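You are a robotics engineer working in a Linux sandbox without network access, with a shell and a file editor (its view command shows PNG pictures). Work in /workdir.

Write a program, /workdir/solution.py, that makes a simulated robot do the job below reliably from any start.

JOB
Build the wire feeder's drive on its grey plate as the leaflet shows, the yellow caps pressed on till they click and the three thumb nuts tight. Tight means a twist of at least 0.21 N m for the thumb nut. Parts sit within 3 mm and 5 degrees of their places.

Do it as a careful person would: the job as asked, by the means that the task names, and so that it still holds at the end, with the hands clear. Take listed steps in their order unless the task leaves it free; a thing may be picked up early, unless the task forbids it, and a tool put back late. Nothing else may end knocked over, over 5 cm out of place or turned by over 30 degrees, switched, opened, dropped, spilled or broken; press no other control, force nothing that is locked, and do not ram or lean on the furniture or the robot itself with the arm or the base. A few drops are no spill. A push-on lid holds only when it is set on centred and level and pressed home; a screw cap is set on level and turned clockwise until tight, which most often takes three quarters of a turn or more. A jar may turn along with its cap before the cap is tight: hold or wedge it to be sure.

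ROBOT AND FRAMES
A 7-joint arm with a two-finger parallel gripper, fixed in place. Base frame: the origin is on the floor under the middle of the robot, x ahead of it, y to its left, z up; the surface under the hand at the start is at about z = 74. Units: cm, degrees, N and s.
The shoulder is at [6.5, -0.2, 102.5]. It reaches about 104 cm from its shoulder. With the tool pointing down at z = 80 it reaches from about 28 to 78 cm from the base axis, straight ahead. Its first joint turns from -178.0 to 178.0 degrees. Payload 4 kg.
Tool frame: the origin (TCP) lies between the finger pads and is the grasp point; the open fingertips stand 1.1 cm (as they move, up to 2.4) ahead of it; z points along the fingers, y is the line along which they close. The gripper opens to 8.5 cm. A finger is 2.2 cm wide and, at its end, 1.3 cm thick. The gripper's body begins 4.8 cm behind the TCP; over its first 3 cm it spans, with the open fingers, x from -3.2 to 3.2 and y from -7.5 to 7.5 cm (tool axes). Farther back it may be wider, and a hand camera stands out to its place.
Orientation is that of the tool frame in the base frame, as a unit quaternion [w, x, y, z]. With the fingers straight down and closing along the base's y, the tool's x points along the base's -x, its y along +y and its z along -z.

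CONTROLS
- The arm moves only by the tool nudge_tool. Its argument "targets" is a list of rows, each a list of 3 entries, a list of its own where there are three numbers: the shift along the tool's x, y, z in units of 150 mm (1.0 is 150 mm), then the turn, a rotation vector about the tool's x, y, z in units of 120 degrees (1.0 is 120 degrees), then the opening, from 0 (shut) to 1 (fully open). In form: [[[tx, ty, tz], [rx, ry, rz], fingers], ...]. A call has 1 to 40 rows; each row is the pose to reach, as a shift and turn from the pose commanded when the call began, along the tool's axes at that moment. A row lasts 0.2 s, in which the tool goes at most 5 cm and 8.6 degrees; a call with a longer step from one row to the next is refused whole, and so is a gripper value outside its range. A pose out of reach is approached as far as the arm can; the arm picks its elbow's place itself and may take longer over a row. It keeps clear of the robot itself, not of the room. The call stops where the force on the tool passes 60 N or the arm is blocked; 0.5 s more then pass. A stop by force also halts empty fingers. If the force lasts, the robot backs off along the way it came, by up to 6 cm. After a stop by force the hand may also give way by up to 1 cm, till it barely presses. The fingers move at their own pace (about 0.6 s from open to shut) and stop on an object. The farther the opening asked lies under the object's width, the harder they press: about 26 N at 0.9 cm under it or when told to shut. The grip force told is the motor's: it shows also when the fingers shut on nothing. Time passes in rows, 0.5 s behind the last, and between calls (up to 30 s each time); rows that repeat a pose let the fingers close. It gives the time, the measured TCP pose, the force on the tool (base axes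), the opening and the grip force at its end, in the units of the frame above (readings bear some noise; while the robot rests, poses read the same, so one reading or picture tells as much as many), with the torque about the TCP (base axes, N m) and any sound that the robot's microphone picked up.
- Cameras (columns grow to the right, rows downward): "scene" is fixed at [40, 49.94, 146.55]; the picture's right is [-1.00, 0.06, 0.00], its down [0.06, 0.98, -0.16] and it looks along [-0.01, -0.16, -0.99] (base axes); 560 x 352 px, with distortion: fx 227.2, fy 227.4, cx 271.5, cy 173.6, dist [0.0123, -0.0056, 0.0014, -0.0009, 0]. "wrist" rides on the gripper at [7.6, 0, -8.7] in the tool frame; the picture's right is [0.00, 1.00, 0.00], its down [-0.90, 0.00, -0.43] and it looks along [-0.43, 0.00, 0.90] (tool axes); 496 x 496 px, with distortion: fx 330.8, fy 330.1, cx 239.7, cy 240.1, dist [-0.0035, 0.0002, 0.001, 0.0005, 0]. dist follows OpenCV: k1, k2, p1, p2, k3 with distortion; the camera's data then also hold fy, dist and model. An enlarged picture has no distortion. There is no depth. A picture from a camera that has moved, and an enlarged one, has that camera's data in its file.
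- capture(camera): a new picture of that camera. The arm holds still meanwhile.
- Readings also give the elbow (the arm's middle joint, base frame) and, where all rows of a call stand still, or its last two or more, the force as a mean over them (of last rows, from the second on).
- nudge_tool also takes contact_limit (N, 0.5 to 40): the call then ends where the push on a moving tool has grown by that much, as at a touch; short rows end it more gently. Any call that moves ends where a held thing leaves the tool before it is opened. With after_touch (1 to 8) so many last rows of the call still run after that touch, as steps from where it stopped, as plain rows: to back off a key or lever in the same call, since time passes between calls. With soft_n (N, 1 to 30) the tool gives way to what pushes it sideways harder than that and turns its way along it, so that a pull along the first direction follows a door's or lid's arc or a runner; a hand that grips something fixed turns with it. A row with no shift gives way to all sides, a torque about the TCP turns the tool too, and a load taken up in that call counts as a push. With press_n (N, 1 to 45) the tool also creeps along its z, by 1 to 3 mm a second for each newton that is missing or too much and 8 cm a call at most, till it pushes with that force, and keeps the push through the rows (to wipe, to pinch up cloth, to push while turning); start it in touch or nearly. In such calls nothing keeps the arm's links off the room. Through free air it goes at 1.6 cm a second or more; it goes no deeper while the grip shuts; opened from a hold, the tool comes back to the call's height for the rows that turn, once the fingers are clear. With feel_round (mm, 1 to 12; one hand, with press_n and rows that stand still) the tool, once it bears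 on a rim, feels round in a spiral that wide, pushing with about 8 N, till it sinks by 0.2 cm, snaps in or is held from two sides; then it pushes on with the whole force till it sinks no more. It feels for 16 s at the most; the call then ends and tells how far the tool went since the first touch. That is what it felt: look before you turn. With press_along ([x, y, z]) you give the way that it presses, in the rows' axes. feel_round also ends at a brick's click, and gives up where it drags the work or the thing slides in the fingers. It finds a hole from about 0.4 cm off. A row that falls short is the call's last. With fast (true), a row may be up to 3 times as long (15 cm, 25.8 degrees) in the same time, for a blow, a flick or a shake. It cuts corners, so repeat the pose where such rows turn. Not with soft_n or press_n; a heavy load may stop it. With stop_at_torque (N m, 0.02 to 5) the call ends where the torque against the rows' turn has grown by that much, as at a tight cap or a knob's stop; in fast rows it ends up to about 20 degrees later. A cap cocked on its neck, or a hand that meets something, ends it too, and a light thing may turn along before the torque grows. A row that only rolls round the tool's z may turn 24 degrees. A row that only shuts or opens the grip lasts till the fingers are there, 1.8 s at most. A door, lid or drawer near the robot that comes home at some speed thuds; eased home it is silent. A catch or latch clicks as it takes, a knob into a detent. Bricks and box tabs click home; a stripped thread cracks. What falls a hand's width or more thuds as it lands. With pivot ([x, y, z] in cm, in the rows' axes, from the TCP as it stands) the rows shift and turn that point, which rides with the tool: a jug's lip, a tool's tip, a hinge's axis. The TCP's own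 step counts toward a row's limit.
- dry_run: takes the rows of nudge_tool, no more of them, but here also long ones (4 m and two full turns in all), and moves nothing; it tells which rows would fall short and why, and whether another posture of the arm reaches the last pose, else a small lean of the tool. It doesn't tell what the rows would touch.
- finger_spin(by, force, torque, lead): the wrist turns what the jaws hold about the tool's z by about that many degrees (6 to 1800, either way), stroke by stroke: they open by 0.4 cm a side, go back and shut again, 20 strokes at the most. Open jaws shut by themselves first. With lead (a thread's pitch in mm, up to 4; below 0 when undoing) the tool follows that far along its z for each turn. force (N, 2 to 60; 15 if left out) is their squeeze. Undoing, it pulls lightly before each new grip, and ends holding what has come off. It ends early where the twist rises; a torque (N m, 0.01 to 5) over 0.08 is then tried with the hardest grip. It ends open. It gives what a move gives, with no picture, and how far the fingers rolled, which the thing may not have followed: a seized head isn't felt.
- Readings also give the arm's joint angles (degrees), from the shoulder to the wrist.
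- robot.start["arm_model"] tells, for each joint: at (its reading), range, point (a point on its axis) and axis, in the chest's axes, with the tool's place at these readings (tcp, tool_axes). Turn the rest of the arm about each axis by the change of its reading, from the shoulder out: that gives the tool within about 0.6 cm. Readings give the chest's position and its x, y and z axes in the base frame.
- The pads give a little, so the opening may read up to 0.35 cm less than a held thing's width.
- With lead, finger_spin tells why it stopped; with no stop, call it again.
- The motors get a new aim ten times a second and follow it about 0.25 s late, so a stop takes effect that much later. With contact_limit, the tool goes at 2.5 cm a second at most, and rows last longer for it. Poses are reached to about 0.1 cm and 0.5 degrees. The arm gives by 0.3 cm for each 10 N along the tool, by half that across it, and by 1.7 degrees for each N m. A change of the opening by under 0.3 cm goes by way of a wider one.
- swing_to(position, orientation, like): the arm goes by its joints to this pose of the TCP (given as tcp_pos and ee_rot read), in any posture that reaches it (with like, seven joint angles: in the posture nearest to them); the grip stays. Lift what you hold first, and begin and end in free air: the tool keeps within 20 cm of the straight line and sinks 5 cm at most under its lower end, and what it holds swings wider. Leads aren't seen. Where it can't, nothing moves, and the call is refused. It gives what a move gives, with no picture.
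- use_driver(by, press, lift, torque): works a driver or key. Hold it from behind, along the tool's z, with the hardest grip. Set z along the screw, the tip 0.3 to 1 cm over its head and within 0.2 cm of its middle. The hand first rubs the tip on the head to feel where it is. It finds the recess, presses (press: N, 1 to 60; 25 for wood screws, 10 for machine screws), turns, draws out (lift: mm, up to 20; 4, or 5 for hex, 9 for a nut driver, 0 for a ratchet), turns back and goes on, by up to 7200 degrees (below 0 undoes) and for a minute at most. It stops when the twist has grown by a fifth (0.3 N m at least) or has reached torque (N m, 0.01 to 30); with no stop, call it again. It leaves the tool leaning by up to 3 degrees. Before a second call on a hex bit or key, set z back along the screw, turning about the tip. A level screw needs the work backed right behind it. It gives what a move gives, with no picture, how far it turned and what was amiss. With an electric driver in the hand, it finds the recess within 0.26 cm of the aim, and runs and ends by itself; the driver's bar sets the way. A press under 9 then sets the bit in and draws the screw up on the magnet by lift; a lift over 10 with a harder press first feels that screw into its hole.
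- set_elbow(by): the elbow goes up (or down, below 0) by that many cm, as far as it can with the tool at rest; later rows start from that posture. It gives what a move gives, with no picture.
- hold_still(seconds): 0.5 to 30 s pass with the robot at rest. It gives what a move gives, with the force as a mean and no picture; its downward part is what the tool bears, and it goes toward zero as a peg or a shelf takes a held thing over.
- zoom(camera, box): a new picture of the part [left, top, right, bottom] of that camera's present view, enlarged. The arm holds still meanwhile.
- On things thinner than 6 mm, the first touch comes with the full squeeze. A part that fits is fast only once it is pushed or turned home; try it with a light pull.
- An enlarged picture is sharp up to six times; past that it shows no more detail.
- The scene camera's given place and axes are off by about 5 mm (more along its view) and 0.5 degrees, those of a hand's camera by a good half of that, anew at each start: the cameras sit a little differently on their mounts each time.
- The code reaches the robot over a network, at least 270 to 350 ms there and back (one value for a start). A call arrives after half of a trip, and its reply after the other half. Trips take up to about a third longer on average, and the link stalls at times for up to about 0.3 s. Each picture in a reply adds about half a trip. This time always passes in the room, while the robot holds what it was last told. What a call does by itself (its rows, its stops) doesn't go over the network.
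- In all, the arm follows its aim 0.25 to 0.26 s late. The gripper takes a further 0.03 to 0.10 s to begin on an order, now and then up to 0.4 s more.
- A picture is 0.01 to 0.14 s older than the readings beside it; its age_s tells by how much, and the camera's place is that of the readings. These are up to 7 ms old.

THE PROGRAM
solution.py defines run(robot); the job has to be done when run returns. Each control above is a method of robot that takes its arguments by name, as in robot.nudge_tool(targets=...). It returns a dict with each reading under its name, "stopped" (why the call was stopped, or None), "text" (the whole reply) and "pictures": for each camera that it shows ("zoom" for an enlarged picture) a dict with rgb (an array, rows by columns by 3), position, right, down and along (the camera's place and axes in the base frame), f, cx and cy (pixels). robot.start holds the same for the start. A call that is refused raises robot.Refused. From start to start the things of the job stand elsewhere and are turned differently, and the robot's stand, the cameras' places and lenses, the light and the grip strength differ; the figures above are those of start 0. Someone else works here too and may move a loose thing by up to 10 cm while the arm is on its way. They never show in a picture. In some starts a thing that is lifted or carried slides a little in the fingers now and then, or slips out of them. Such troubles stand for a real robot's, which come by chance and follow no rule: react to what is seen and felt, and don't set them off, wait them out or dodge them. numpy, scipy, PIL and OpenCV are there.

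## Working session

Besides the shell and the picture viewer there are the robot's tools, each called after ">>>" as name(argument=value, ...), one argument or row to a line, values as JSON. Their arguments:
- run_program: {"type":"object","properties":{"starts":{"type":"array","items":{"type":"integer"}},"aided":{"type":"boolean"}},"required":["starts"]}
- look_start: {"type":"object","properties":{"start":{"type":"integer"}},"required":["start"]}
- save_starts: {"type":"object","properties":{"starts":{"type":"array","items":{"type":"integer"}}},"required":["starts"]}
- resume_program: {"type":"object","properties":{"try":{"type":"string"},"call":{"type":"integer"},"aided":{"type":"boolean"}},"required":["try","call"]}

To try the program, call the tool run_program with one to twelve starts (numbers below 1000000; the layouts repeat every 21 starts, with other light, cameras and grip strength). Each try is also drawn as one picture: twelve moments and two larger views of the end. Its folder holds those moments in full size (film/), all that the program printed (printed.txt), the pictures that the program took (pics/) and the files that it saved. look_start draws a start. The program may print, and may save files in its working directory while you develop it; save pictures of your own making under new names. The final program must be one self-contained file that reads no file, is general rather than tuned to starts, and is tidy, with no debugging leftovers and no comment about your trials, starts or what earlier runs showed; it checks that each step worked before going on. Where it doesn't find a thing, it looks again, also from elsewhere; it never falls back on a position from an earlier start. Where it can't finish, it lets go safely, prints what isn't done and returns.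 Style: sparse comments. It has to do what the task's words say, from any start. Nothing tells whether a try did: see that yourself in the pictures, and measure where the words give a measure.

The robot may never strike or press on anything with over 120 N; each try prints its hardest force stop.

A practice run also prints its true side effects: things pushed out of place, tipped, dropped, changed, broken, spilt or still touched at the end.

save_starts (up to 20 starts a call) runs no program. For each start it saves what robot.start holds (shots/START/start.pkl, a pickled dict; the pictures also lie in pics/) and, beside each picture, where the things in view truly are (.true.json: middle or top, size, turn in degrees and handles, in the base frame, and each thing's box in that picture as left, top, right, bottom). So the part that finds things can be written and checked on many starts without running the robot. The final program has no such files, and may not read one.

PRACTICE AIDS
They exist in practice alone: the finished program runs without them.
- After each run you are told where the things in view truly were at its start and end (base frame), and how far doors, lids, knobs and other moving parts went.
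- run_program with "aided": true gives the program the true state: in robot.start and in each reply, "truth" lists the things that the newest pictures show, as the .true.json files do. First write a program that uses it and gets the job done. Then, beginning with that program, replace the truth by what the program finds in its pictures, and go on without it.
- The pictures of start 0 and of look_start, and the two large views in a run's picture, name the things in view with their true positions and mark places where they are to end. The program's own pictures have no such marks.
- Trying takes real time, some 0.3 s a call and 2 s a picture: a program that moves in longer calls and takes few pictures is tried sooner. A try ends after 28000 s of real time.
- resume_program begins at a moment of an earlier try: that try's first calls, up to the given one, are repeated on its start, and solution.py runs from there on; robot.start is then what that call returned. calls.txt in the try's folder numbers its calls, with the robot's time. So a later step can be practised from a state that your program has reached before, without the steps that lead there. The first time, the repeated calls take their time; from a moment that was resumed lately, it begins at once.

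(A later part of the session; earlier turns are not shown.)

View /workdir/tmp/a.png

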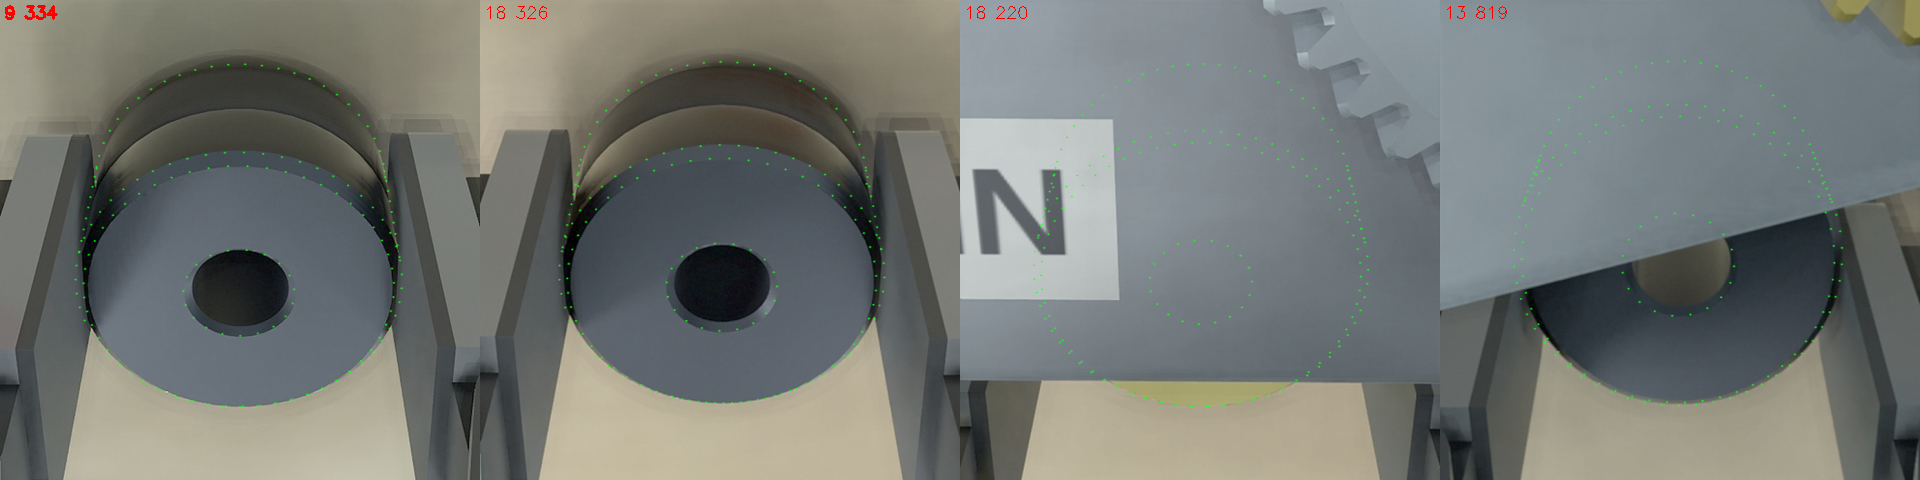

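```bash
cd /workdir && cat build.sh && wc -l src/*.py && cat src/a_geom.py src/b_models.py
```

```text
#!/bin/sh
# usage: build.sh [extra files...] ; concatenates src modules
cd /workdir
python3 - "$@" <<'PY'
import glob,sys
parts=[open(f).read().strip('\n') for f in sorted(glob.glob('src/[a-z]_*.py'))+sys.argv[1:]]
txt='\n\n\n'.join(parts)+'\n'
open('solution.py','w').write(txt)
open('lib.py','w').write('\n\n\n'.join(parts[:len(parts)-len(sys.argv[1:])])+'\n')
PY
  239 src/a_geom.py
  231 src/b_models.py
  286 src/c_vision.py
   69 src/d_kin.py
  117 src/e_arm.py
  160 src/f_cell.py
  142 src/g_plan.py
  244 src/h_job.py
 1488 total
import math
from dataclasses import dataclass, replace
from functools import cached_property, lru_cache
from itertools import islice, takewhile

import cv2
import numpy as np
from scipy.spatial import ConvexHull
from scipy.spatial.transform import Rotation

X, Y, Z = np.eye(3)


# ---------------------------------------------------------------- poses (4 x 4, cm and degrees)

def pose(at=(0, 0, 0), turn=(0, 0, 0)):
    T = np.eye(4)
    T[:3, :3] = Rotation.from_rotvec(turn, degrees=True).as_matrix()
    T[:3, 3] = at
    return T


def flat(x, y, z, yaw=0.0):
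    return pose((x, y, z), (0, 0, yaw))


def frame(at, axes):
    T = np.eye(4)
    T[:3, :3] = Rotation.from_matrix(axes).as_matrix()
    T[:3, 3] = at
    return T


def inv(T):
    return np.linalg.inv(T)


def apply(T, points):
    return np.asarray(points) @ T[:3, :3].T + T[:3, 3]


def turn_of(T):
    return Rotation.from_matrix(T[:3, :3]).as_rotvec(degrees=True)


def heading(v):
    return math.degrees(math.atan2(v[1], v[0]))


def wrap(angle, period=360.0):
    return (angle + period / 2) % period - period / 2


def norm(v):
    return float(np.linalg.norm(v))


def unit(v):
    return np.asarray(v) / (np.linalg.norm(v, axis=-1, keepdims=True) + 1e-12)


def between(a, b):
    return math.degrees(math.acos(np.clip(unit(a) @ unit(b), -1, 1)))


def turn_between(a, b):
    axis = np.cross(a, b)
    return (unit(axis) if norm(axis) > 1e-6 else X) * between(a, b)


def shifted(T, by):
    return pose(by) @ T


def backed(T, by):
    return T @ pose((0, 0, -by))


def blend(A, B, share):
    step = inv(A) @ B
    return A @ pose(step[:3, 3] * share, turn_of(step) * share)


def tool_axes(yaw, lean=0.0):
    """Fingers down with the camera's side toward yaw; lean tips the fingers toward that side."""
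    return flat(0, 0, 0, yaw) @ pose(turn=(0, -lean, 0)) @ np.diag([1.0, -1, -1, 1])


# ---------------------------------------------------------------- shapes

class Shape:
    """Convex solids, with sample points on their sharp edges and the cones that give round outlines."""

    def __init__(self, spacing=0.2):
        self.spacing = spacing
        self.solids, self.planes, self.cones = [], [], []
        self.points, self.tangents = np.zeros((0, 3)), np.zeros((0, 3))

    def _steps(self, length):
        n = max(1, round(length / self.spacing))
        return (np.arange(n)[:, None] + 0.5) / n

    def _add(self, points, tangents):
        self.points = np.vstack([self.points, points])
        self.tangents = np.vstack([self.tangents, np.broadcast_to(tangents, points.shape)])

    @staticmethod
    def _spokes(axis, n):
        u = unit(np.cross(axis, X if abs(axis[0]) < 0.9 else Y))
        a = np.arange(n)[:, None] * 2 * np.pi / n
        return u * np.cos(a) + np.cross(axis, u) * np.sin(a)

    def solid(self, corners):
        self.solids.append(np.array(corners, float))
        self.planes.append(np.unique(ConvexHull(corners).equations.round(5), axis=0))
        return self

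    def line(self, a, b):
        a, b = np.array(a, float), np.array(b, float)
        self._add(a + (b - a) * self._steps(norm(b - a)), unit(b - a))
        return self

    def loop(self, outline, z):
        for a, b in zip(outline, outline[1:] + outline[:1]):
            self.line((*a, z), (*b, z))
        return self

    def ring(self, centre, radius, axis=Z):
        spokes = self._spokes(axis, max(12, round(2 * np.pi * radius / self.spacing)))
        self._add(centre + radius * spokes, np.cross(axis, spokes))
        return self

    def prism(self, outline, z0, z1, edges=True):
        if edges:
            self.loop(outline, z0).loop(outline, z1)
            for p in outline:
                self.line((*p, z0), (*p, z1))
        return self.solid([(*p, z) for p in outline for z in (z0, z1)])

    def box(self, x0, x1, y0, y1, z0, z1, edges=True):
        return self.prism(rectangle(x0, x1, y0, y1), z0, z1, edges)

    def turned(self, base, profile, rings=None, axis=Z, outline=True):
        """A convex body of revolution; profile holds (height, radius), rings which of them show as edges."""
        base, spokes = np.array(base, float), self._spokes(axis, 16)
        self.solid(np.vstack([base + h * axis + r * spokes for h, r in profile]))
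        for k in range(len(profile)) if rings is None else rings:
            self.ring(base + profile[k][0] * axis, profile[k][1], axis)
        for (h0, r0), (h1, r1) in zip(profile, profile[1:]):
            if outline and h1 - h0 > 0.25:
                self.cones.append((base + h0 * axis, axis, h1 - h0, r0, r1))
        return self

    def edges(self, eye):
        """Points and tangents of the edges and outlines that can be seen from eye."""
        points, tangents = [self.points], [self.tangents]
        for base, axis, length, r0, r1 in self.cones:
            v = eye - base
            out = v - (v @ axis) * axis
            c = (r0 + (r1 - r0) / length * (v @ axis)) / (norm(out) + 1e-9)
            if abs(c) > 0.98:
                continue
            for side in (-1, 1):
                spoke = c * unit(out) + side * math.sqrt(1 - c * c) * np.cross(axis, unit(out))
                a, b = base + r0 * spoke, base + length * axis + r1 * spoke
                points.append(a + (b - a) * self._steps(length))
                tangents.append(np.broadcast_to(unit(b - a), points[-1].shape))
        points, tangents = np.vstack(points), np.vstack(tangents)
        seen = ~self.hides(points, eye)
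        return points[seen], tangents[seen]

    def hides(self, points, eye, grow=-0.015):
        hidden = np.zeros(len(points), bool)
        for planes in self.planes:
            start = points @ planes[:, :3].T + planes[:, 3] - grow
            end = planes[:, :3] @ eye + planes[:, 3] - grow
            t = start / np.where(start == end, 1e-12, start - end)
            enter = np.where(start > 0, np.where(end > 0, 2, t), 0).max(1)
            leave = np.where((start <= 0) & (end > 0), t, 1).min(1)
            hidden |= enter < leave
        return hidden

    def distance(self, points):
        """A lower bound of the points' least distance to the shape, below zero inside it; at most 3."""
        low, high = self.corners.min(0) - 3, self.corners.max(0) + 3
        points = points[((points > low) & (points < high)).all(1)]
        return min((points @ p[:, :3].T + p[:, 3]).max(1).min(initial=3.0) for p in self.planes)

    @cached_property
    def corners(self):
        return np.vstack(self.solids)

    @cached_property
    def skin(self):
        """Points all over the surface, closer together on small solids."""
        found = []
        for solid in self.solids:
            spacing = max(0.3, np.ptp(solid, axis=0).max() / 14)
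            a, b = (m.ravel() / 16 for m in np.indices((17, 17)))
            weights = np.c_[a, b, 1 - a - b][a + b <= 1]
            points = np.vstack([solid, *(weights @ solid[ConvexHull(solid).simplices])])
            found.append(points[np.unique(np.round(points / spacing), axis=0, return_index=True)[1]])
        return np.vstack(found)

    @cached_property
    def middle(self):
        return (self.corners.min(0) + self.corners.max(0)) / 2

    @cached_property
    def radius(self):
        return np.linalg.norm(self.corners - self.middle, axis=1).max()

    @cached_property
    def centre_of_mass(self):
        volumes = [ConvexHull(solid).volume for solid in self.solids]
        return np.average([solid.mean(0) for solid in self.solids], axis=0, weights=volumes)

    @cached_property
    def rests(self):
        """The directions that can point up when it lies on a table, the most upright first."""
        corners, found = self.corners - self.centre_of_mass, [Z]
        for up in sorted(-ConvexHull(corners).equations[:, :3], key=lambda up: -(corners @ up).min()):
            tipped = unit(up + 0.15 * self._spokes(up, 12))
            if (corners @ tipped.T).min(0).max() < (corners @ up).min() and all(between(up, other) > 12 for other in found):
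                found.append(up)
        return np.array(sorted(found, key=lambda up: -up[2]))

    def lying(self, up):
        """Its pose on the level z = 0 with that direction up and its middle over the origin."""
        T = pose(turn=turn_between(up, Z))
        return shifted(T, -np.r_[apply(T, self.middle)[:2], apply(T, self.corners)[:, 2].min()])


def rectangle(x0, x1, y0, y1):
    return [(x0, y0), (x1, y0), (x1, y1), (x0, y1)]


def circle(centre, radius):
    return np.array([apply(flat(*centre, yaw), (radius, 0, 0)) for yaw in range(0, 360, 30)])
# ---------------------------------------------------------------- the kit

def gear_shape(disc, disc_top, hub, top, bore):
    shape = Shape().turned((0, 0, 0), [(0, disc), (disc_top, disc)], rings=[], outline=False)
    return shape.turned((0, 0, 0), [(disc_top, hub), (top, hub)]).ring(top * Z, bore).ring(0 * Z, bore)


def roll_shape(radius):
    shape = Shape().turned((0, 0, 0), [(0, radius - 0.1), (0.1, radius), (1.9, radius), (2.0, radius - 0.1)], [1, 2, 3])
    return shape.ring(2.0 * Z, 0.61).ring(1.92 * Z, 0.53).ring(0 * Z, 0.61)


def guide_shape(kind):
    shape = Shape().box(-0.88, 0.88, -0.78, 0.78, 0, 3.98)
    nose = [(0.88, 0.4), (1.6, 0.4), (2.6, 0.18)]
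    if kind != "outlet":
        shape.turned(3 * Z, nose, [2], X)
    if kind != "inlet":
        shape.turned(3 * Z, nose, [2], -X)
    if kind == "inlet":
        shape.turned(3 * Z, [(0.88, 0.4), (1.4, 0.4)], [], -X).turned(3 * Z, [(1.4, 0.4), (2.4, 0.9)], [1], -X)
    if kind == "outlet":
        shape.turned(3 * Z, [(1.0, 0.65), (1.6, 0.65)], [], X, outline=False)
        shape.turned(3 * Z, [(1.6, 0.4), (2.75, 0.4)], [1], X)
    return shape


def arm_shape(side):
    shape = Shape()
    for x0, x1, top in ((-1.1, 6.5, 1.8), (6.5, 7.5, 0.65), (7.5, 8.2, 1.8)):
        shape.box(*sorted((side * x0, side * x1)), -1, 1, 0, top)
    boss = [(-1.1, -1), (-1.1, -4.75), (-0.47, -5.4), (0.47, -5.4), (1.1, -4.75), (1.1, -1)]
    shape.prism([(side * 2.2 + x, y) for x, y in boss], 0, 1.8)
    axle = (side * 2.2, -4.3, 0)
    shape.turned(axle, [(1.8, 0.8), (1.97, 0.8)]).turned(axle, [(1.97, 0.5), (4.15, 0.5)])
    shape.turned(axle, [(4.15, 0.4), (4.8, 0.4), (5.0, 0.3)], [2])
    for z in (0, 1.8):
        shape.ring(z * Z, 0.55).ring(side * 4.6 * X + z * Z, 0.47)
    return shape


def cap_shape():
    return Shape(0.15).turned((0, 0, 0), [(0, 0.93), (1.05, 0.95), (1.35, 0.95), (1.62, 0.72)], [0, 1, 2]).ring(0 * Z, 0.5)


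def nut_shape():
    shape = Shape(0.15).turned((0, 0, 0), [(0.3, 1.47), (1.95, 1.47), (2.13, 1.31)], [2])
    return shape.turned((0, 0, 0), [(0, 1.0), (0.3, 1.0)], [], outline=False).ring(0 * Z, 0.45)


def lever_shape():
    shape = Shape().turned((0, 0, 0), [(0, 0.89), (2.12, 0.89)]).ring(2.12 * Z, 0.44).ring(0 * Z, 0.44)
    shape.turned(1.1 * Z, [(0.89, 0.35), (4.8, 0.35)], [], Y).turned(1.1 * Z, [(4.8, 0.7), (5.9, 0.7)], [0], Y)
    return shape.turned(1.1 * Z, [(5.9, 0.83), (6.2, 1.12), (8.5, 1.12), (8.8, 0.83)], [0, 3], Y)


def bridge_shape():
    shape = Shape().box(-3, 3, -1, 1, 0, 1.02)
    for x, radius in ((-1.8, 0.55), (0, 0.46), (1.8, 0.55)):
        shape.ring(x * X, radius).ring(x * X + 1.02 * Z, radius)
    return shape


def plate_shape():
    """The bare plate; its frame has the middle pocket at the origin and the labels toward -y."""
    shape = Shape(0.3).box(-11.5, 11.5, -6.55, 10.95, -1.5, 0, edges=False)
    shape.box(-11, 11, -6, 10.4, -PLATE_HEIGHT, -1.5, edges=False).box(-2.7, 2.7, 10, 12.4, -PLATE_HEIGHT, -1.2, edges=False)
    for x in (-8.3, 0, 8.3):
        shape.box(x - 1.235, x + 1.235, -1.135, 1.135, 0, 1.0).loop(rectangle(x - 0.93, x + 0.93, -0.83, 0.83), 1.0)
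    pins = [(0, -3.55, 0.4, 0, 2.45), (0, 6.2, 0.4, 0, 4.23)]
    for side in (-1, 1):
        shape.box(side * 10 - 2.1, side * 10 + 2.1, -7.5, 12.0, -PLATE_HEIGHT, 0.7 - PLATE_HEIGHT, edges=False)
        shape.loop(rectangle(side * 9 - 2.01, side * 9 + 2.01, -5.655, -4.335), 0)
        shape.turned((side * 4, -2.05, 0), [(0, 0.5), (3.95, 0.5)], [])
        pins += [(side * 4, -2.05, 0.4, 3.95, 5.32), (side * 1.8, 6.2, 0.5, 0, 2.57),
                 (side * 6.4, 6.2, 0.4, 0, 1.65), (side * 8.8, 2.8, 0.4, 0, 2.4)]
    for x, y, radius, foot, top in pins:
        shape.turned((x, y, 0), [(foot, radius), (top - 0.2, radius), (top, radius - 0.1)], [2])
    return shape


def finger_tip(opening):
    """How far the tips stand ahead of the TCP; the fingers ride on links, so they advance as they shut."""
    return math.sqrt(5.75 ** 2 - (opening / 2 - 0.57) ** 2) - 3.3


@lru_cache(None)
def hand_shape(opening):
    shape = Shape()
    y, tip = opening / 2, finger_tip(opening)
    crank = math.radians(40) - math.asin((y - 0.57) / 5.75)
    elbow = (3.06 + 3.2 * math.cos(crank - 0.12), -8.35 + 3.2 * math.sin(crank - 0.12))
    heel = [(y + 2.7, tip - 4.45), (y + 3.3, tip - 4.9), (y + 3.3, tip - 5.9), (y + 1.9, tip - 5.9)]
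    pieces = [(1.1, [(y, tip), (y + 0.65, tip), (y + 1.3, tip - 0.65), (y + 1.3, tip - 3.8), (y, tip - 3.8)]),
              (0.9, rectangle(y + 1.3, y + 3.55, tip - 5.9, tip - 3.35)),
              (1.35, [(y, tip - 3.8), (y + 1.5, tip - 3.8), (y, tip - 5.1)] + heel),
              (1.35, heel + [(elbow[0] + 0.8, elbow[1] + 0.5), (elbow[0] + 0.8, elbow[1] - 0.8), (3.0, -9.3)]),
              (1.95, [(y + 0.1, tip - 3.9), (y + 1.4, tip - 3.9), (2.2, -8.0), (0.7, -7.5)])]
    for side in (-1, 1):
        for half, outline in pieces:
            shape.solid([(x, side * y, z) for y, z in outline for x in (-half, half)])
    return shape.box(-3.2, 3.2, -4.3, 4.3, -9.4, -5.8)


def wrist_shape():
    shape = Shape().box(-5.5, 10, -1.6, 1.6, -12.5, -8.4).turned((0, 0, 0), [(-14, 4.3), (-7.5, 3.9)])
    return shape.turned((1.5, 0, 0), [(-32, 6.6), (-13.8, 6.6)])


class Pinch:
    """Where both pads can bear, as a value or a range for x, y and z: two flat faces, or the axis of a round part."""

    def __init__(self, width, *spans):
        self.width = width
        lengths = np.array([np.ptp(span) for span in spans])
        ticks = [np.linspace(np.min(span), np.max(span), 1 + math.ceil(length / 0.15)) for span, length in zip(spans, lengths)]
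        self.patch = np.stack(np.meshgrid(*ticks), -1).reshape(-1, 3)
        self.size = max(1.0, lengths[lengths > 0].prod())
        across = np.eye(3)[lengths == 0]
        angles = np.radians(np.arange(0, 360, 180 if len(across) == 1 else 15))
        self.axes = np.outer(np.cos(angles), across[0]) + np.outer(np.sin(angles), across[-1])


@dataclass(eq=False)
class Grasp:
    width: float
    hold: np.ndarray            # the tool's pose on the part
    opening: float = 0.0
    rest: np.ndarray = None     # the side up with which the part is then set down; None if it is fitted


@dataclass(eq=False)
class Kind:
    name: str
    shape: Shape
    tone: tuple     # log red/green, log blue/green and log green, less those of the table
    period: float   # the turn after which it looks the same again; 0 if it is round
    grasps: list    # those to fit it with
    pinches: list   # those to fetch it or turn it over with
    reversible: bool = False

    @cached_property
    def sides(self):
        """The ways it can lie that look different."""
        found = {}
        for up in self.shape.rests:
            turn = round(wrap(heading(up) + 1, self.period) / 12) if self.period and abs(up[2]) < 0.99 else 0
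            if up[2] > -0.1 or not self.reversible:
                found.setdefault((round(between(up, Z) / 12), turn), up)
        return list(found.values())


@dataclass(eq=False)
class Thing:
    kind: Kind
    T: np.ndarray

    @property
    def middle(self):
        return apply(self.T, self.kind.shape.middle)

    @property
    def tilt(self):
        return between(self.T[:3, 2], Z)


@dataclass(eq=False)
class Step:
    kind: Kind
    place: np.ndarray   # in the plate's frame
    depth: float        # how far it goes down its pin or pocket


def from_above(width, tips, headings=range(0, 360, 15), x=0.0, aside=0.0):
    """Grasps with the finger tips at that height on the part."""
    return [Grasp(width, flat(x, 0, tips + finger_tip(width)) @ tool_axes(yaw) @ pose((aside, 0, 0))) for yaw in headings]


def disc_pinches(diameter, low, high, height):
    return [Pinch(diameter, 0, 0, (low, high)), Pinch(height, (-0.7, 0.7), (-0.7, 0.7), height / 2)]


def guide_kind(name, tone, period, left, right):
    pinches = [Pinch(1.56, (-0.8, 0.8), 0, (0.1, 3.9)), Pinch(right - left, (left + right) / 2, (-0.25, 0.25), (2.75, 3.25)),
               Pinch(3.98, (-0.8, 0.8), (-0.7, 0.7), 2.0)]
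    return Kind(f"{name} guide", guide_shape(name), tone, period, from_above(1.56, 2.5, (0, 180)), pinches)


def arm_kind(colour, tone, side):
    pinches = [Pinch(2.0, (side * 3.4, side * 6.5), 0, (0, 1.8)), Pinch(2.0, (-1.1, 1.1), 0, (0, 1.8)),
               Pinch(2.2, side * 2.2, (-4.7, -1.1), (0, 1.8)), Pinch(1.0, side * 2.2, -4.3, (2.0, 4.1)),
               Pinch(1.8, (side * -1.1, side * 6.5), (-1, 1), 0.9), Pinch(1.8, (side * 1.1, side * 3.3), (-3.4, -1), 0.9)]
    return Kind(f"{colour} arm", arm_shape(side), tone, 360, from_above(2.0, 0.35, (0, 180), side * 4.8), pinches)


TABLE_HEIGHT, PLATE_HEIGHT = 74.0, 7.0
STEEL, BRASS = (-0.19, 0.27, 0.0), (0.06, -0.59, -0.2)
LEAFLET = Shape().solid([(x, y, z) for x in (-21.2, 21.2) for y, z in ((0, 0), (0, 0.4), (15.2, 26.8), (16.5, 26.8), (19.3, 0))])
PLATE, WRIST, TABLE = plate_shape(), wrist_shape(), Shape().box(-200, 200, -200, 200, -9, 0, edges=False)
KINDS = {kind.name: kind for kind in (
    Kind("gear", gear_shape(2.45, 1.3, 1.2, 1.98, 0.53), STEEL, 0, from_above(4.7, 0.3),
         disc_pinches(4.7, 0, 1.3, 1.98) + [Pinch(2.4, 0, 0, (1.3, 2.0))]),
    Kind("pinion", gear_shape(1.83, 1.25, 1.0, 2.48, 0.43), BRASS, 0, from_above(2.0, 1.5),
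         disc_pinches(3.55, 0, 1.25, 2.48) + [Pinch(2.0, 0, 0, (1.25, 2.48))]),
    guide_kind("inlet", (-0.13, 0.2, 0.4), 360, -2.4, 2.6),
    guide_kind("centre", (-0.83, -0.16, -0.3), 180, -2.6, 2.6),
    guide_kind("outlet", BRASS, 360, -2.6, 2.75),
    Kind("drive roll", roll_shape(2.0), (-0.05, -0.41, 0.0), 0, from_above(4.0, 0.6), disc_pinches(4.0, 0.1, 1.9, 2.0), True),
    arm_kind("red", (0.82, 0.19, -0.7), -1),
    arm_kind("blue", (-0.49, 0.8, -0.4), 1),
    Kind("bridge", bridge_shape(), STEEL, 180, from_above(2.0, 0.25, (0, 180)),
         [Pinch(2.0, (-3, 3), 0, (0, 1)), Pinch(6.0, 0, (-1, 1), (0, 1)), Pinch(1.0, (-3, 3), (-1, 1), 0.5)], True),
    Kind("pressure roll", roll_shape(1.8), (-0.23, 0.36, -1.2), 0, from_above(3.55, 0.9, aside=0.4),
         disc_pinches(3.55, 0.1, 1.9, 2.0), True),
    Kind("cap", cap_shape(), (0.05, -0.95, 0.2), 0, from_above(1.9, 0.35), disc_pinches(1.9, 0, 1.35, 1.6)),
    Kind("lever", lever_shape(), (-0.19, 0.28, -0.45), 360,
         [grasp for tips in (0.5, 0.9, 1.3) for grasp in from_above(1.8, tips, (70, 90, 110, 250, 270, 290))],
         [Pinch(2.2, 0, (6.2, 8.5), 1.1), Pinch(0.7, 0, (1.0, 4.7), 1.1), Pinch(1.8, 0, 0, (0, 2.1))], True),
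    Kind("nut", nut_shape(), (-0.2, 0.31, -0.9), 0, from_above(2.9, 0.7), disc_pinches(2.9, 0.3, 1.95, 2.15)),
)}

STEPS = [Step(KINDS[name], flat(x, y, z), depth) for name, x, y, z, depth in (
    ("gear", -4, -2.05, 0, 5.3), ("gear", 4, -2.05, 0, 5.3), ("pinion", 0, -3.55, 0, 2.45),
    ("inlet guide", -8.3, 0, 0, 1.0), ("centre guide", 0, 0, 0, 1.0), ("outlet guide", 8.3, 0, 0, 1.0),
    ("drive roll", -4, -2.05, 2, 3.3), ("drive roll", 4, -2.05, 2, 3.3),
    ("red arm", -1.8, 6.2, 0, 2.55), ("blue arm", 1.8, 6.2, 0, 2.55), ("bridge", 0, 6.2, 1.8, 2.4),
    ("pressure roll", -4, 1.9, 2, 3.0), ("pressure roll", 4, 1.9, 2, 3.0),
    ("cap", -4, 1.9, 4, 1.0), ("cap", 4, 1.9, 4, 1.0),
    ("lever", -8.8, 2.8, 0, 2.4), ("lever", 8.8, 2.8, 0, 2.4),
    ("nut", -4, -2.05, 4, 1.3), ("nut", 4, -2.05, 4, 1.3), ("nut", 0, 6.2, 2.8, 1.4),
)]
```

```bash
cd /workdir && cat src/c_vision.py src/d_kin.py
```

```text
# ---------------------------------------------------------------- pictures

def given_pose(data):
    return frame(data["position"], np.stack([data["right"], data["down"], data["along"]], 1))


def grown(mask, by):
    size = 2 * abs(round(by)) + 1
    kernel = cv2.getStructuringElement(cv2.MORPH_ELLIPSE, (size, size))
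    return (cv2.dilate if by > 0 else cv2.erode)(mask.astype(np.uint8), kernel) > 0


class Picture:
    def __init__(self, data, camera, tool=None, opening=None):
        self.rgb, self.camera, self.tool, self.opening = data["rgb"], camera, tool, opening
        self.K = np.array([[data["f"], 0, data["cx"]], [0, data["f"], data["cy"]], [0, 0, 1]])
        self.smooth = cv2.GaussianBlur(np.sqrt(self.rgb.astype(np.float32) / 255), (0, 0), 0.9)

    @property
    def eye(self):
        return self.camera[:3, 3]

    @property
    def hand(self):
        return hand_shape(round(self.opening, 1)), self.tool

    @cached_property
    def tones(self):
        log = np.log(cv2.GaussianBlur(self.rgb.astype(np.float32), (0, 0), 0.9) + 4)
        return np.dstack([log[..., 0] - log[..., 1], log[..., 2] - log[..., 1], log[..., 1]])

    def density(self, point):
        """Pixels to the cm at that point."""
        return self.K[0, 0] / max(1.0, (point - self.eye) @ self.camera[:3, 2])

    def project(self, points):
        p = apply(inv(self.camera), points) @ self.K.T
        return p[..., :2] / np.maximum(p[..., 2:], 1e-3)

    def inside(self, uv, border=4):
        return ((uv > border) & (uv < np.array(self.rgb.shape[1::-1]) - 1 - border)).all(-1)

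    def locate(self, uv, z):
        """Where the rays through these pixels meet the level z."""
        rays = np.c_[uv, np.ones(len(uv))] @ (self.camera[:3, :3] @ inv(self.K)).T
        return self.eye + rays * ((z - self.eye[2]) / np.minimum(rays[:, 2:], -1e-3))

    def from_above(self, image, T, half, density, flags=cv2.INTER_LINEAR):
        """The image redrawn on the x-y plane of T, 2 * half wide, with density pixels to the cm."""
        grid = np.array([[1 / density, 0, -half], [0, 1 / density, -half], [0, 0, 0], [0, 0, 1]])
        warp = self.K @ (inv(self.camera) @ T @ grid)[:3]
        size = (round(2 * half * density) + 1,) * 2
        return cv2.warpPerspective(image, warp, size, flags=flags | cv2.WARP_INVERSE_MAP)

    def silhouette(self, shape, T, grow=0, scale=1.0):
        """The pixels that the shape covers, grown by so many pixels."""
        mask = np.zeros(np.round(np.array(self.rgb.shape[:2]) * scale).astype(int), np.uint8)
        for solid in shape.solids:
            points = apply(T, solid)
            if ((points - self.eye) @ self.camera[:3, 2]).min() > 1:
                uv = ((self.project(points) + 0.5) * scale - 0.5).clip(-2e4, 2e4)
                cv2.fillConvexPoly(mask, cv2.convexHull(np.round(uv * 8).astype(np.int32)), 1, shift=3)
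        return grown(mask, grow)

    def nearest_edges(self, uv, normals, spread):
        """How far along each normal the likeliest edge lies, and how clear it is (0 to 1)."""
        reach = int(2.5 * spread + 2)
        steps = np.arange(-reach, reach + 0.1, 0.5)
        profile = 0
        for aside in (-1.5, 0, 1.5):
            at = uv[:, None] + normals[:, None] * steps[:, None] + aside * normals[:, None, ::-1] * (-1, 1)
            at = at.astype(np.float32)
            profile += cv2.remap(self.smooth, at[..., 0], at[..., 1], cv2.INTER_CUBIC, None, cv2.BORDER_REPLICATE) / 3
        slope = np.linalg.norm(profile[:, 2:] - profile[:, :-2], axis=2)
        before, here, after = slope[:, :-2], slope[:, 1:-1], slope[:, 2:]
        merit = np.sqrt(here) * np.exp(-0.5 * (steps[2:-2] / spread) ** 2) * (here >= before) * (here > after)
        best = np.arange(len(uv)), merit.argmax(1)
        found = merit[best] > 0
        bend = np.minimum(before[best] - 2 * here[best] + after[best], -1e-9)
        offset = steps[2:-2][best[1]] + 0.25 * (before[best] - after[best]) / bend
        return offset * found, np.clip((here[best] - 0.007) / 0.025, 0, 1) * found


def edge_terms(picture, shape, T, spread, covers=()):
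    """Pixel offsets of the shape's edges, their weights, and their slopes for a shift and turn in its own frame."""
    points, tangents = shape.edges(apply(inv(T), picture.eye))
    seen = picture.inside(picture.project(apply(T, points)))
    for cover, place in covers:
        seen &= ~cover.hides(apply(inv(place) @ T, points), apply(inv(place), picture.eye), 0.08)
    points, tangents = points[seen], tangents[seen]
    if len(points) < 5:
        return np.zeros(0), np.zeros(0), np.zeros((0, 6))
    local = inv(picture.camera) @ T
    p, uv = apply(local, points), picture.project(apply(T, points))
    along = picture.project(apply(T, points + 0.01 * tangents)) - uv
    usable = np.linalg.norm(along, axis=1) > 0.003 * picture.K[0, 0] / p[:, 2]
    normals = unit(along)[:, ::-1] * (-1, 1)
    offsets, weights = picture.nearest_edges(uv, normals, spread)
    slope = np.c_[normals, -(normals * p[:, :2]).sum(1) / p[:, 2]] * picture.K[0, 0] / p[:, 2:] @ local[:3, :3]
    return offsets[usable], weights[usable], np.c_[slope, np.radians(np.cross(points, slope))][usable]


def robust_step(offsets, weights, slopes, spread, stiffness, drift):
    step = np.zeros(slopes.shape[1])
    scale = 0.5 * spread
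    for _ in range(4):
        w = weights / (scale ** 2 + (offsets - slopes @ step) ** 2)
        step = np.linalg.solve(slopes.T @ (slopes * w[:, None]) + stiffness, slopes.T @ (w * offsets) - stiffness @ drift)
    return step


def fit(pictures, shape, guess, doubt, reach=0.35, covers=(), axes=None):
    """Moves the shape's edges onto those in the pictures; returns its pose and the share of edges that match.

    doubt is how far the guess may be off: three shifts and three turns, along axes (the base's if none).
    """
    R = guess[:3, :3] if axes is None else axes.T @ guess[:3, :3]
    mix = np.kron(np.eye(2), R) / np.array(doubt, float)[:, None]
    T = guess
    for spread in np.geomspace(max(2.0, reach * pictures[0].density(guess[:3, 3])), 1.5, 10):
        offsets, weights, slopes = map(np.concatenate, zip(*(edge_terms(p, shape, T, spread, covers) for p in pictures)))
        if len(offsets) < 10:
            return T, 0.0
        moved = inv(guess) @ T
        step = robust_step(offsets, weights, slopes, spread, mix.T @ mix, np.r_[moved[:3, 3], turn_of(moved)])
        T = T @ pose(step[:3], step[3:])
    return T, float(np.mean(weights * (np.abs(offsets - slopes @ step) < 1.5)))


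def find_plate(picture, around, top):
    """Matches the plate's outline, pockets and labels; returns its rough pose and the match's score."""
    density, half = 3.0, 45.0
    x, y = np.meshgrid(np.arange(-42, 43) / density, np.arange(-27, 40) / density)
    on_plate = (np.abs(x) < 11.5) & (y > -6.5) & (y < 10.7)
    marks = 1.0 * ((np.abs(np.abs(x) - 9) < 2) & (np.abs(y + 5) < 0.7))
    marks -= 1.3 * ((np.abs(wrap(x, 8.3)) < 1) & (np.abs(y) < 1))
    marks = cv2.GaussianBlur(marks.astype(np.float32), (0, 0), 1.0)[9:-9, 9:-9]
    log = np.log(cv2.GaussianBlur(picture.rgb.astype(np.float32), (0, 0), 0.8) + 6)
    channels = np.dstack([log[..., 1], np.clip(log[..., 2] - log[..., 0], -0.5, 0.5), np.ones_like(log[..., 0])])
    best = None, -1.0
    for yaw in range(0, 360, 2):
        T = flat(*around[:2], top, yaw)
        grey, blue, shown = cv2.split(picture.from_above(channels, T, half, density))
        outline = cv2.matchTemplate(blue, on_plate.astype(np.float32), cv2.TM_CCOEFF_NORMED)
        detail = cv2.matchTemplate(grey, marks, cv2.TM_CCOEFF_NORMED)[9:-9, 9:-9]
        whole = cv2.erode(shown, np.ones(x.shape), anchor=(0, 0))[:len(outline), :outline.shape[1]] > 0.99
        _, score, _, (u, v) = cv2.minMaxLoc((outline + detail) / 2 * whole)
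        if score > best[1]:
            best = T @ pose(((u + 42) / density - half, (v + 27) / density - half, 0)), score
    return best


def fit_plate_and_mount(pictures, plate):
    """Fits the plate's pose and the hand camera's error on its mount together; also returns the match."""
    cameras = [p.camera for p in pictures]
    guess, error = plate, np.eye(4)
    stiffness = np.diag(1 / np.array([1, 1, 1, 0.01, 0.01, 2] + [0.4] * 6) ** 2)
    for spread in np.geomspace(9, 1.2, 14):
        terms = []
        for picture, camera in zip(pictures, cameras):
            picture.camera = camera @ error
            offsets, weights, slopes = edge_terms(picture, PLATE, plate, spread, [picture.hand])
            B = inv(plate) @ picture.camera
            R, lever = B[:3, :3], np.radians(np.cross(B[:3, 3], B[:3, :3].T).T)
            terms.append((offsets, weights, np.c_[slopes, -slopes @ np.block([[R, lever], [0 * R, R]])]))
        offsets, weights, slopes = map(np.concatenate, zip(*terms))
        moved = inv(guess) @ plate
        drift = np.r_[moved[:3, 3], turn_of(moved), error[:3, 3], turn_of(error)]
        step = robust_step(offsets, weights, slopes, spread, stiffness, drift)
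        plate, error = plate @ pose(step[:3], step[3:6]), error @ pose(step[6:9], step[9:])
    return plate, error, float(np.mean(weights * (np.abs(offsets - slopes @ step) < 1.5)))


def likeness(tones, tone, tolerance):
    return np.exp(-0.5 * (((tones - np.float32(tone)) / np.float32(tolerance)) ** 2).sum(-1))


def table_tones(picture, wood):
    """The picture's tones less those of the table, and how much each pixel looks like the table."""
    tones = picture.tones - np.float32([*wood, 0])
    wooden = likeness(tones[..., :2], 0, (0.09, 0.1))
    if (wooden > 0.7).any():
        tones[..., 2] -= np.median(tones[wooden > 0.7, 2])
    glare = (picture.rgb[..., 1] > 247) | (tones[..., 2] > 0.5)
    return tones, wooden * np.clip(2.5 * (tones[..., 2] + 1.0), 0, 1) * ~glare


def find_leaflet(picture, plate, wood):
    """Matches the leaflet's front edge behind the plate; returns its pose and the match's score."""
    density, half = 2.0, 50.0
    x, y = np.meshgrid(np.arange(-50, 51) / density, np.arange(-8, 9) / density)
    pattern = np.float32(np.where(np.abs(x) < 21.2, np.sign(y), -1.0 * (y < 2)))
    tones, wooden = table_tones(picture, wood)
    evidence = likeness(tones, (-0.13, 0.17, 0.5), (0.1, 0.1, 0.7)) - wooden
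    best = None, -1.0
    for yaw in range(-40, 41):
        T = plate @ flat(0, 30, -PLATE_HEIGHT, yaw)
        scores = cv2.matchTemplate(picture.from_above(evidence, T, half, density), pattern, cv2.TM_CCORR)
        _, score, _, (u, v) = cv2.minMaxLoc(scores / np.abs(pattern).sum())
        if score > best[1]:
            best = T @ pose(((u + 50) / density - half, (v + 8) / density - half, 0)), score
    return best


def blobs(mask, least):
    """The mask's connected patches of at least so many pixels, the largest first."""
    count, labels, stats, _ = cv2.connectedComponentsWithStats(mask.astype(np.uint8))
    areas = stats[:, cv2.CC_STAT_AREA]
    return [labels == k for k in sorted(range(1, count), key=lambda k: -areas[k]) if areas[k] >= least]


def table_mask(wooden):
    """The outline of the table top, with all that stands on it."""
    patches = blobs(grown(wooden > 0.6, -2), 1500)
    mask = np.zeros(wooden.shape, np.uint8)
    if patches:
        cv2.fillConvexPoly(mask, cv2.convexHull(cv2.findNonZero(np.any(patches, axis=0).astype(np.uint8))), 1)
    return mask > 0


def evidence_for(kind, tones, wooden):
    """From 1 where a pixel has the kind's colour to -1 where it shows the table."""
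    like = likeness(tones, kind.tone, (0.17 + 0.35 * abs(kind.tone[0]), 0.17 + 0.4 * abs(kind.tone[1]), 1.1))
    return like * (1 - wooden) - wooden


def outline_guesses(picture, kind, sides, evidence, around):
    """For each side and turn of the kind, its best place near a point of the table: (area explained, part)."""
    scale = min(1.0, 8 / picture.density(around))
    evidence = cv2.resize(evidence, None, fx=scale, fy=scale, interpolation=cv2.INTER_AREA)
    centre = picture.project(around + Z) * scale
    v, u = np.indices(evidence.shape)
    away = np.hypot(u - centre[0], v - centre[1]) / (picture.density(around) * scale)
    if evidence[away < 1.2].max(initial=0) < 0.5:
        return
    for up in sides:
        for yaw in np.arange(0, kind.period or 1 if abs(up[2]) > 0.99 else 360, 10):
            T = flat(*around, yaw) @ kind.shape.lying(up)
            pattern = picture.silhouette(kind.shape, T, 0, scale)
            left, top, wide, high = cv2.boundingRect(pattern.astype(np.uint8))
            if wide:
                sums = cv2.filter2D(evidence, -1, np.float32(pattern[top:top + high, left:left + wide]),
                                    borderType=cv2.BORDER_CONSTANT)
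                _, score, _, peak = cv2.minMaxLoc(sums * (away < 0.6 * kind.shape.radius + 1))
                a, b = picture.locate(np.array([(left + wide // 2, top + high // 2), peak]) / scale, around[2] + 1)
                yield score, Thing(kind, shifted(T, b - a))


def alike(one, other):
    """Whether two parts are of one kind and turned much the same."""
    turn = inv(one.T) @ other.T
    return one.kind is other.kind and between(turn[:3, 2], Z) < 15 and abs(wrap(heading(turn[:3, 0]), one.kind.period or 1)) < 15


def refit(picture, thing, covers):
    """Corrects the pose of a part that lies on the table; returns the match."""
    tilt = 0.01 if thing.tilt < 1 else 3
    doubt = (0.3, 0.3, 0.03 * tilt, tilt, tilt, 6 if thing.kind.period or thing.tilt > 1 else 0.01)
    thing.T, match = fit([picture], thing.kind.shape, thing.T, doubt, covers=covers)
    return match


def identify(picture, around, wood, covers, fallen):
    """The part that best explains what lies near a point of the table, or None. Fallen kinds may lie any way up."""
    tones, wooden = table_tones(picture, wood)
    free = table_mask(wooden) & ~np.any([picture.silhouette(shape, T, 2) for shape, T in covers], axis=0)
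    maps = {kind: evidence_for(kind, tones, wooden) * free for kind in KINDS.values()}
    guesses = [guess for kind in maps
               for guess in outline_guesses(picture, kind, kind.sides if kind in fallen else [Z], maps[kind], around)]
    guesses.sort(key=lambda guess: -guess[0])
    density, tried, best = picture.density(around), [], (0.0, None)
    for score, guess in guesses:
        if score < 0.7 * guesses[0][0] or len(tried) == (20 if guesses[0][1].kind in fallen else 6):
            break
        if any(alike(guess, other) for other in tried):
            continue
        tried.append(guess)
        thing, shape = replace(guess), guess.kind.shape
        match = refit(picture, thing, covers)
        shown = picture.silhouette(shape, thing.T)
        inside, rim = maps[thing.kind][shown], grown(shown, 0.3 * density) & ~shown & free
        length = len(shape.edges(apply(inv(thing.T), picture.eye))[0]) * shape.spacing
        merit = inside.sum() / density ** 2 * (1 + match) + 0.3 * length * (match - 0.5)
        if merit > best[0] and inside.mean() > 0.3 and match > (0.45 if wooden[rim].sum() > 0.45 * rim.sum() else 0.75):
            best = merit, thing
    return best[1]
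# ---------------------------------------------------------------- kinematics

class Kinematics:
    def __init__(self, start):
        model = start["arm_model"]
        chest = frame(start["chest position"], np.array(start["chest axes"]).T)
        self.rest, self.range = np.array(model["at"]), np.array(model["range"])
        self.points = apply(chest, model["point"])
        self.axes = unit(model["axis"]) @ chest[:3, :3].T
        self.tool = chest @ frame(model["tcp"], np.array(model["tool_axes"]).T)
        self.shoulder = np.array([*self.points[0, :2], self.points[1, 2]])
        self.wrist = apply(inv(self.tool), self.points[5])
        self.span = norm(self.points[3] - self.points[1]) + norm(self.points[5] - self.points[3])

    def forward(self, q):
        """The tool's pose, and the point and axis of each joint."""
        turns = Rotation.from_rotvec(self.axes * (q - self.rest)[:, None], degrees=True).as_matrix()
        T, points, axes = np.eye(4), [], []
        for R, point, axis in zip(turns, self.points, self.axes):
            points.append(apply(T, point))
            axes.append(T[:3, :3] @ axis)
            T[:3, 3] += T[:3, :3] @ (point - R @ point)
            T[:3, :3] = T[:3, :3] @ R
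        return T @ self.tool, np.array(points), np.array(axes)

    def bearing(self, point):
        return heading(point - self.shoulder)

    def to_polar(self, T):
        """Bearing, radius, height, tilt (two numbers) and twist, all as seen from the shoulder."""
        bearing = self.bearing(T[:3, 3])
        R = inv(flat(0, 0, 0, bearing)) @ T
        tilt = turn_between(-Z, R[:3, 2])
        twist = heading((inv(pose(turn=tilt)) @ R)[:3, 0])
        return np.array([bearing, norm((T[:3, 3] - self.shoulder)[:2]), T[2, 3], *tilt[:2], twist])

    def from_polar(self, polar):
        bearing, radius, z, *tilt, twist = polar
        return flat(*self.shoulder[:2], z, bearing) @ pose((radius, 0, 0), (*tilt, 0)) @ tool_axes(twist)

    def stretch(self, T):
        return norm(apply(T, self.wrist) - self.shoulder)

    def in_reach(self, T):
        return 27 < self.stretch(T) < self.span - 1.0

    def pulled_in(self, T):
        """The pose, moved toward the shoulder as far as it takes to reach it."""
        while self.stretch(T) > self.span - 1.0 and norm((T[:3, 3] - self.shoulder)[:2]) > 25:
            T = shifted(T, 0.5 * unit((self.shoulder - T[:3, 3]) * (1, 1, 0)))
        return T

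    def solve(self, T):
        """Joint angles for T with the elbow up and the wrist well bent, or None."""
        if not self.in_reach(T):
            return None
        bearing = self.bearing(apply(T, self.wrist))
        q = np.array([bearing, 40, 0, 70, 0, 70, wrap(heading(T[:3, 0]) - bearing)], float)
        free = [0, 1, 3, 4, 5, 6]
        for _ in range(40):
            now, points, axes = self.forward(q)
            error = np.r_[T[:3, 3] - now[:3, 3], 30 * np.radians(turn_of(T @ inv(now)))]
            if norm(error) < 0.01:
                fits = (q > self.range[:, 0] + 6).all() and (q < self.range[:, 1] - 6).all()
                return q if fits and q[5] > 15 and abs(q[4]) < 110 else None
            J = np.c_[np.cross(axes, now[:3, 3] - points), 30 * axes][free].T
            step = np.degrees(np.linalg.solve(J.T @ J + 0.3 * np.eye(6), J.T @ error))
            q[free] += step * min(1.0, 20 / np.abs(step).max())
        return None
```

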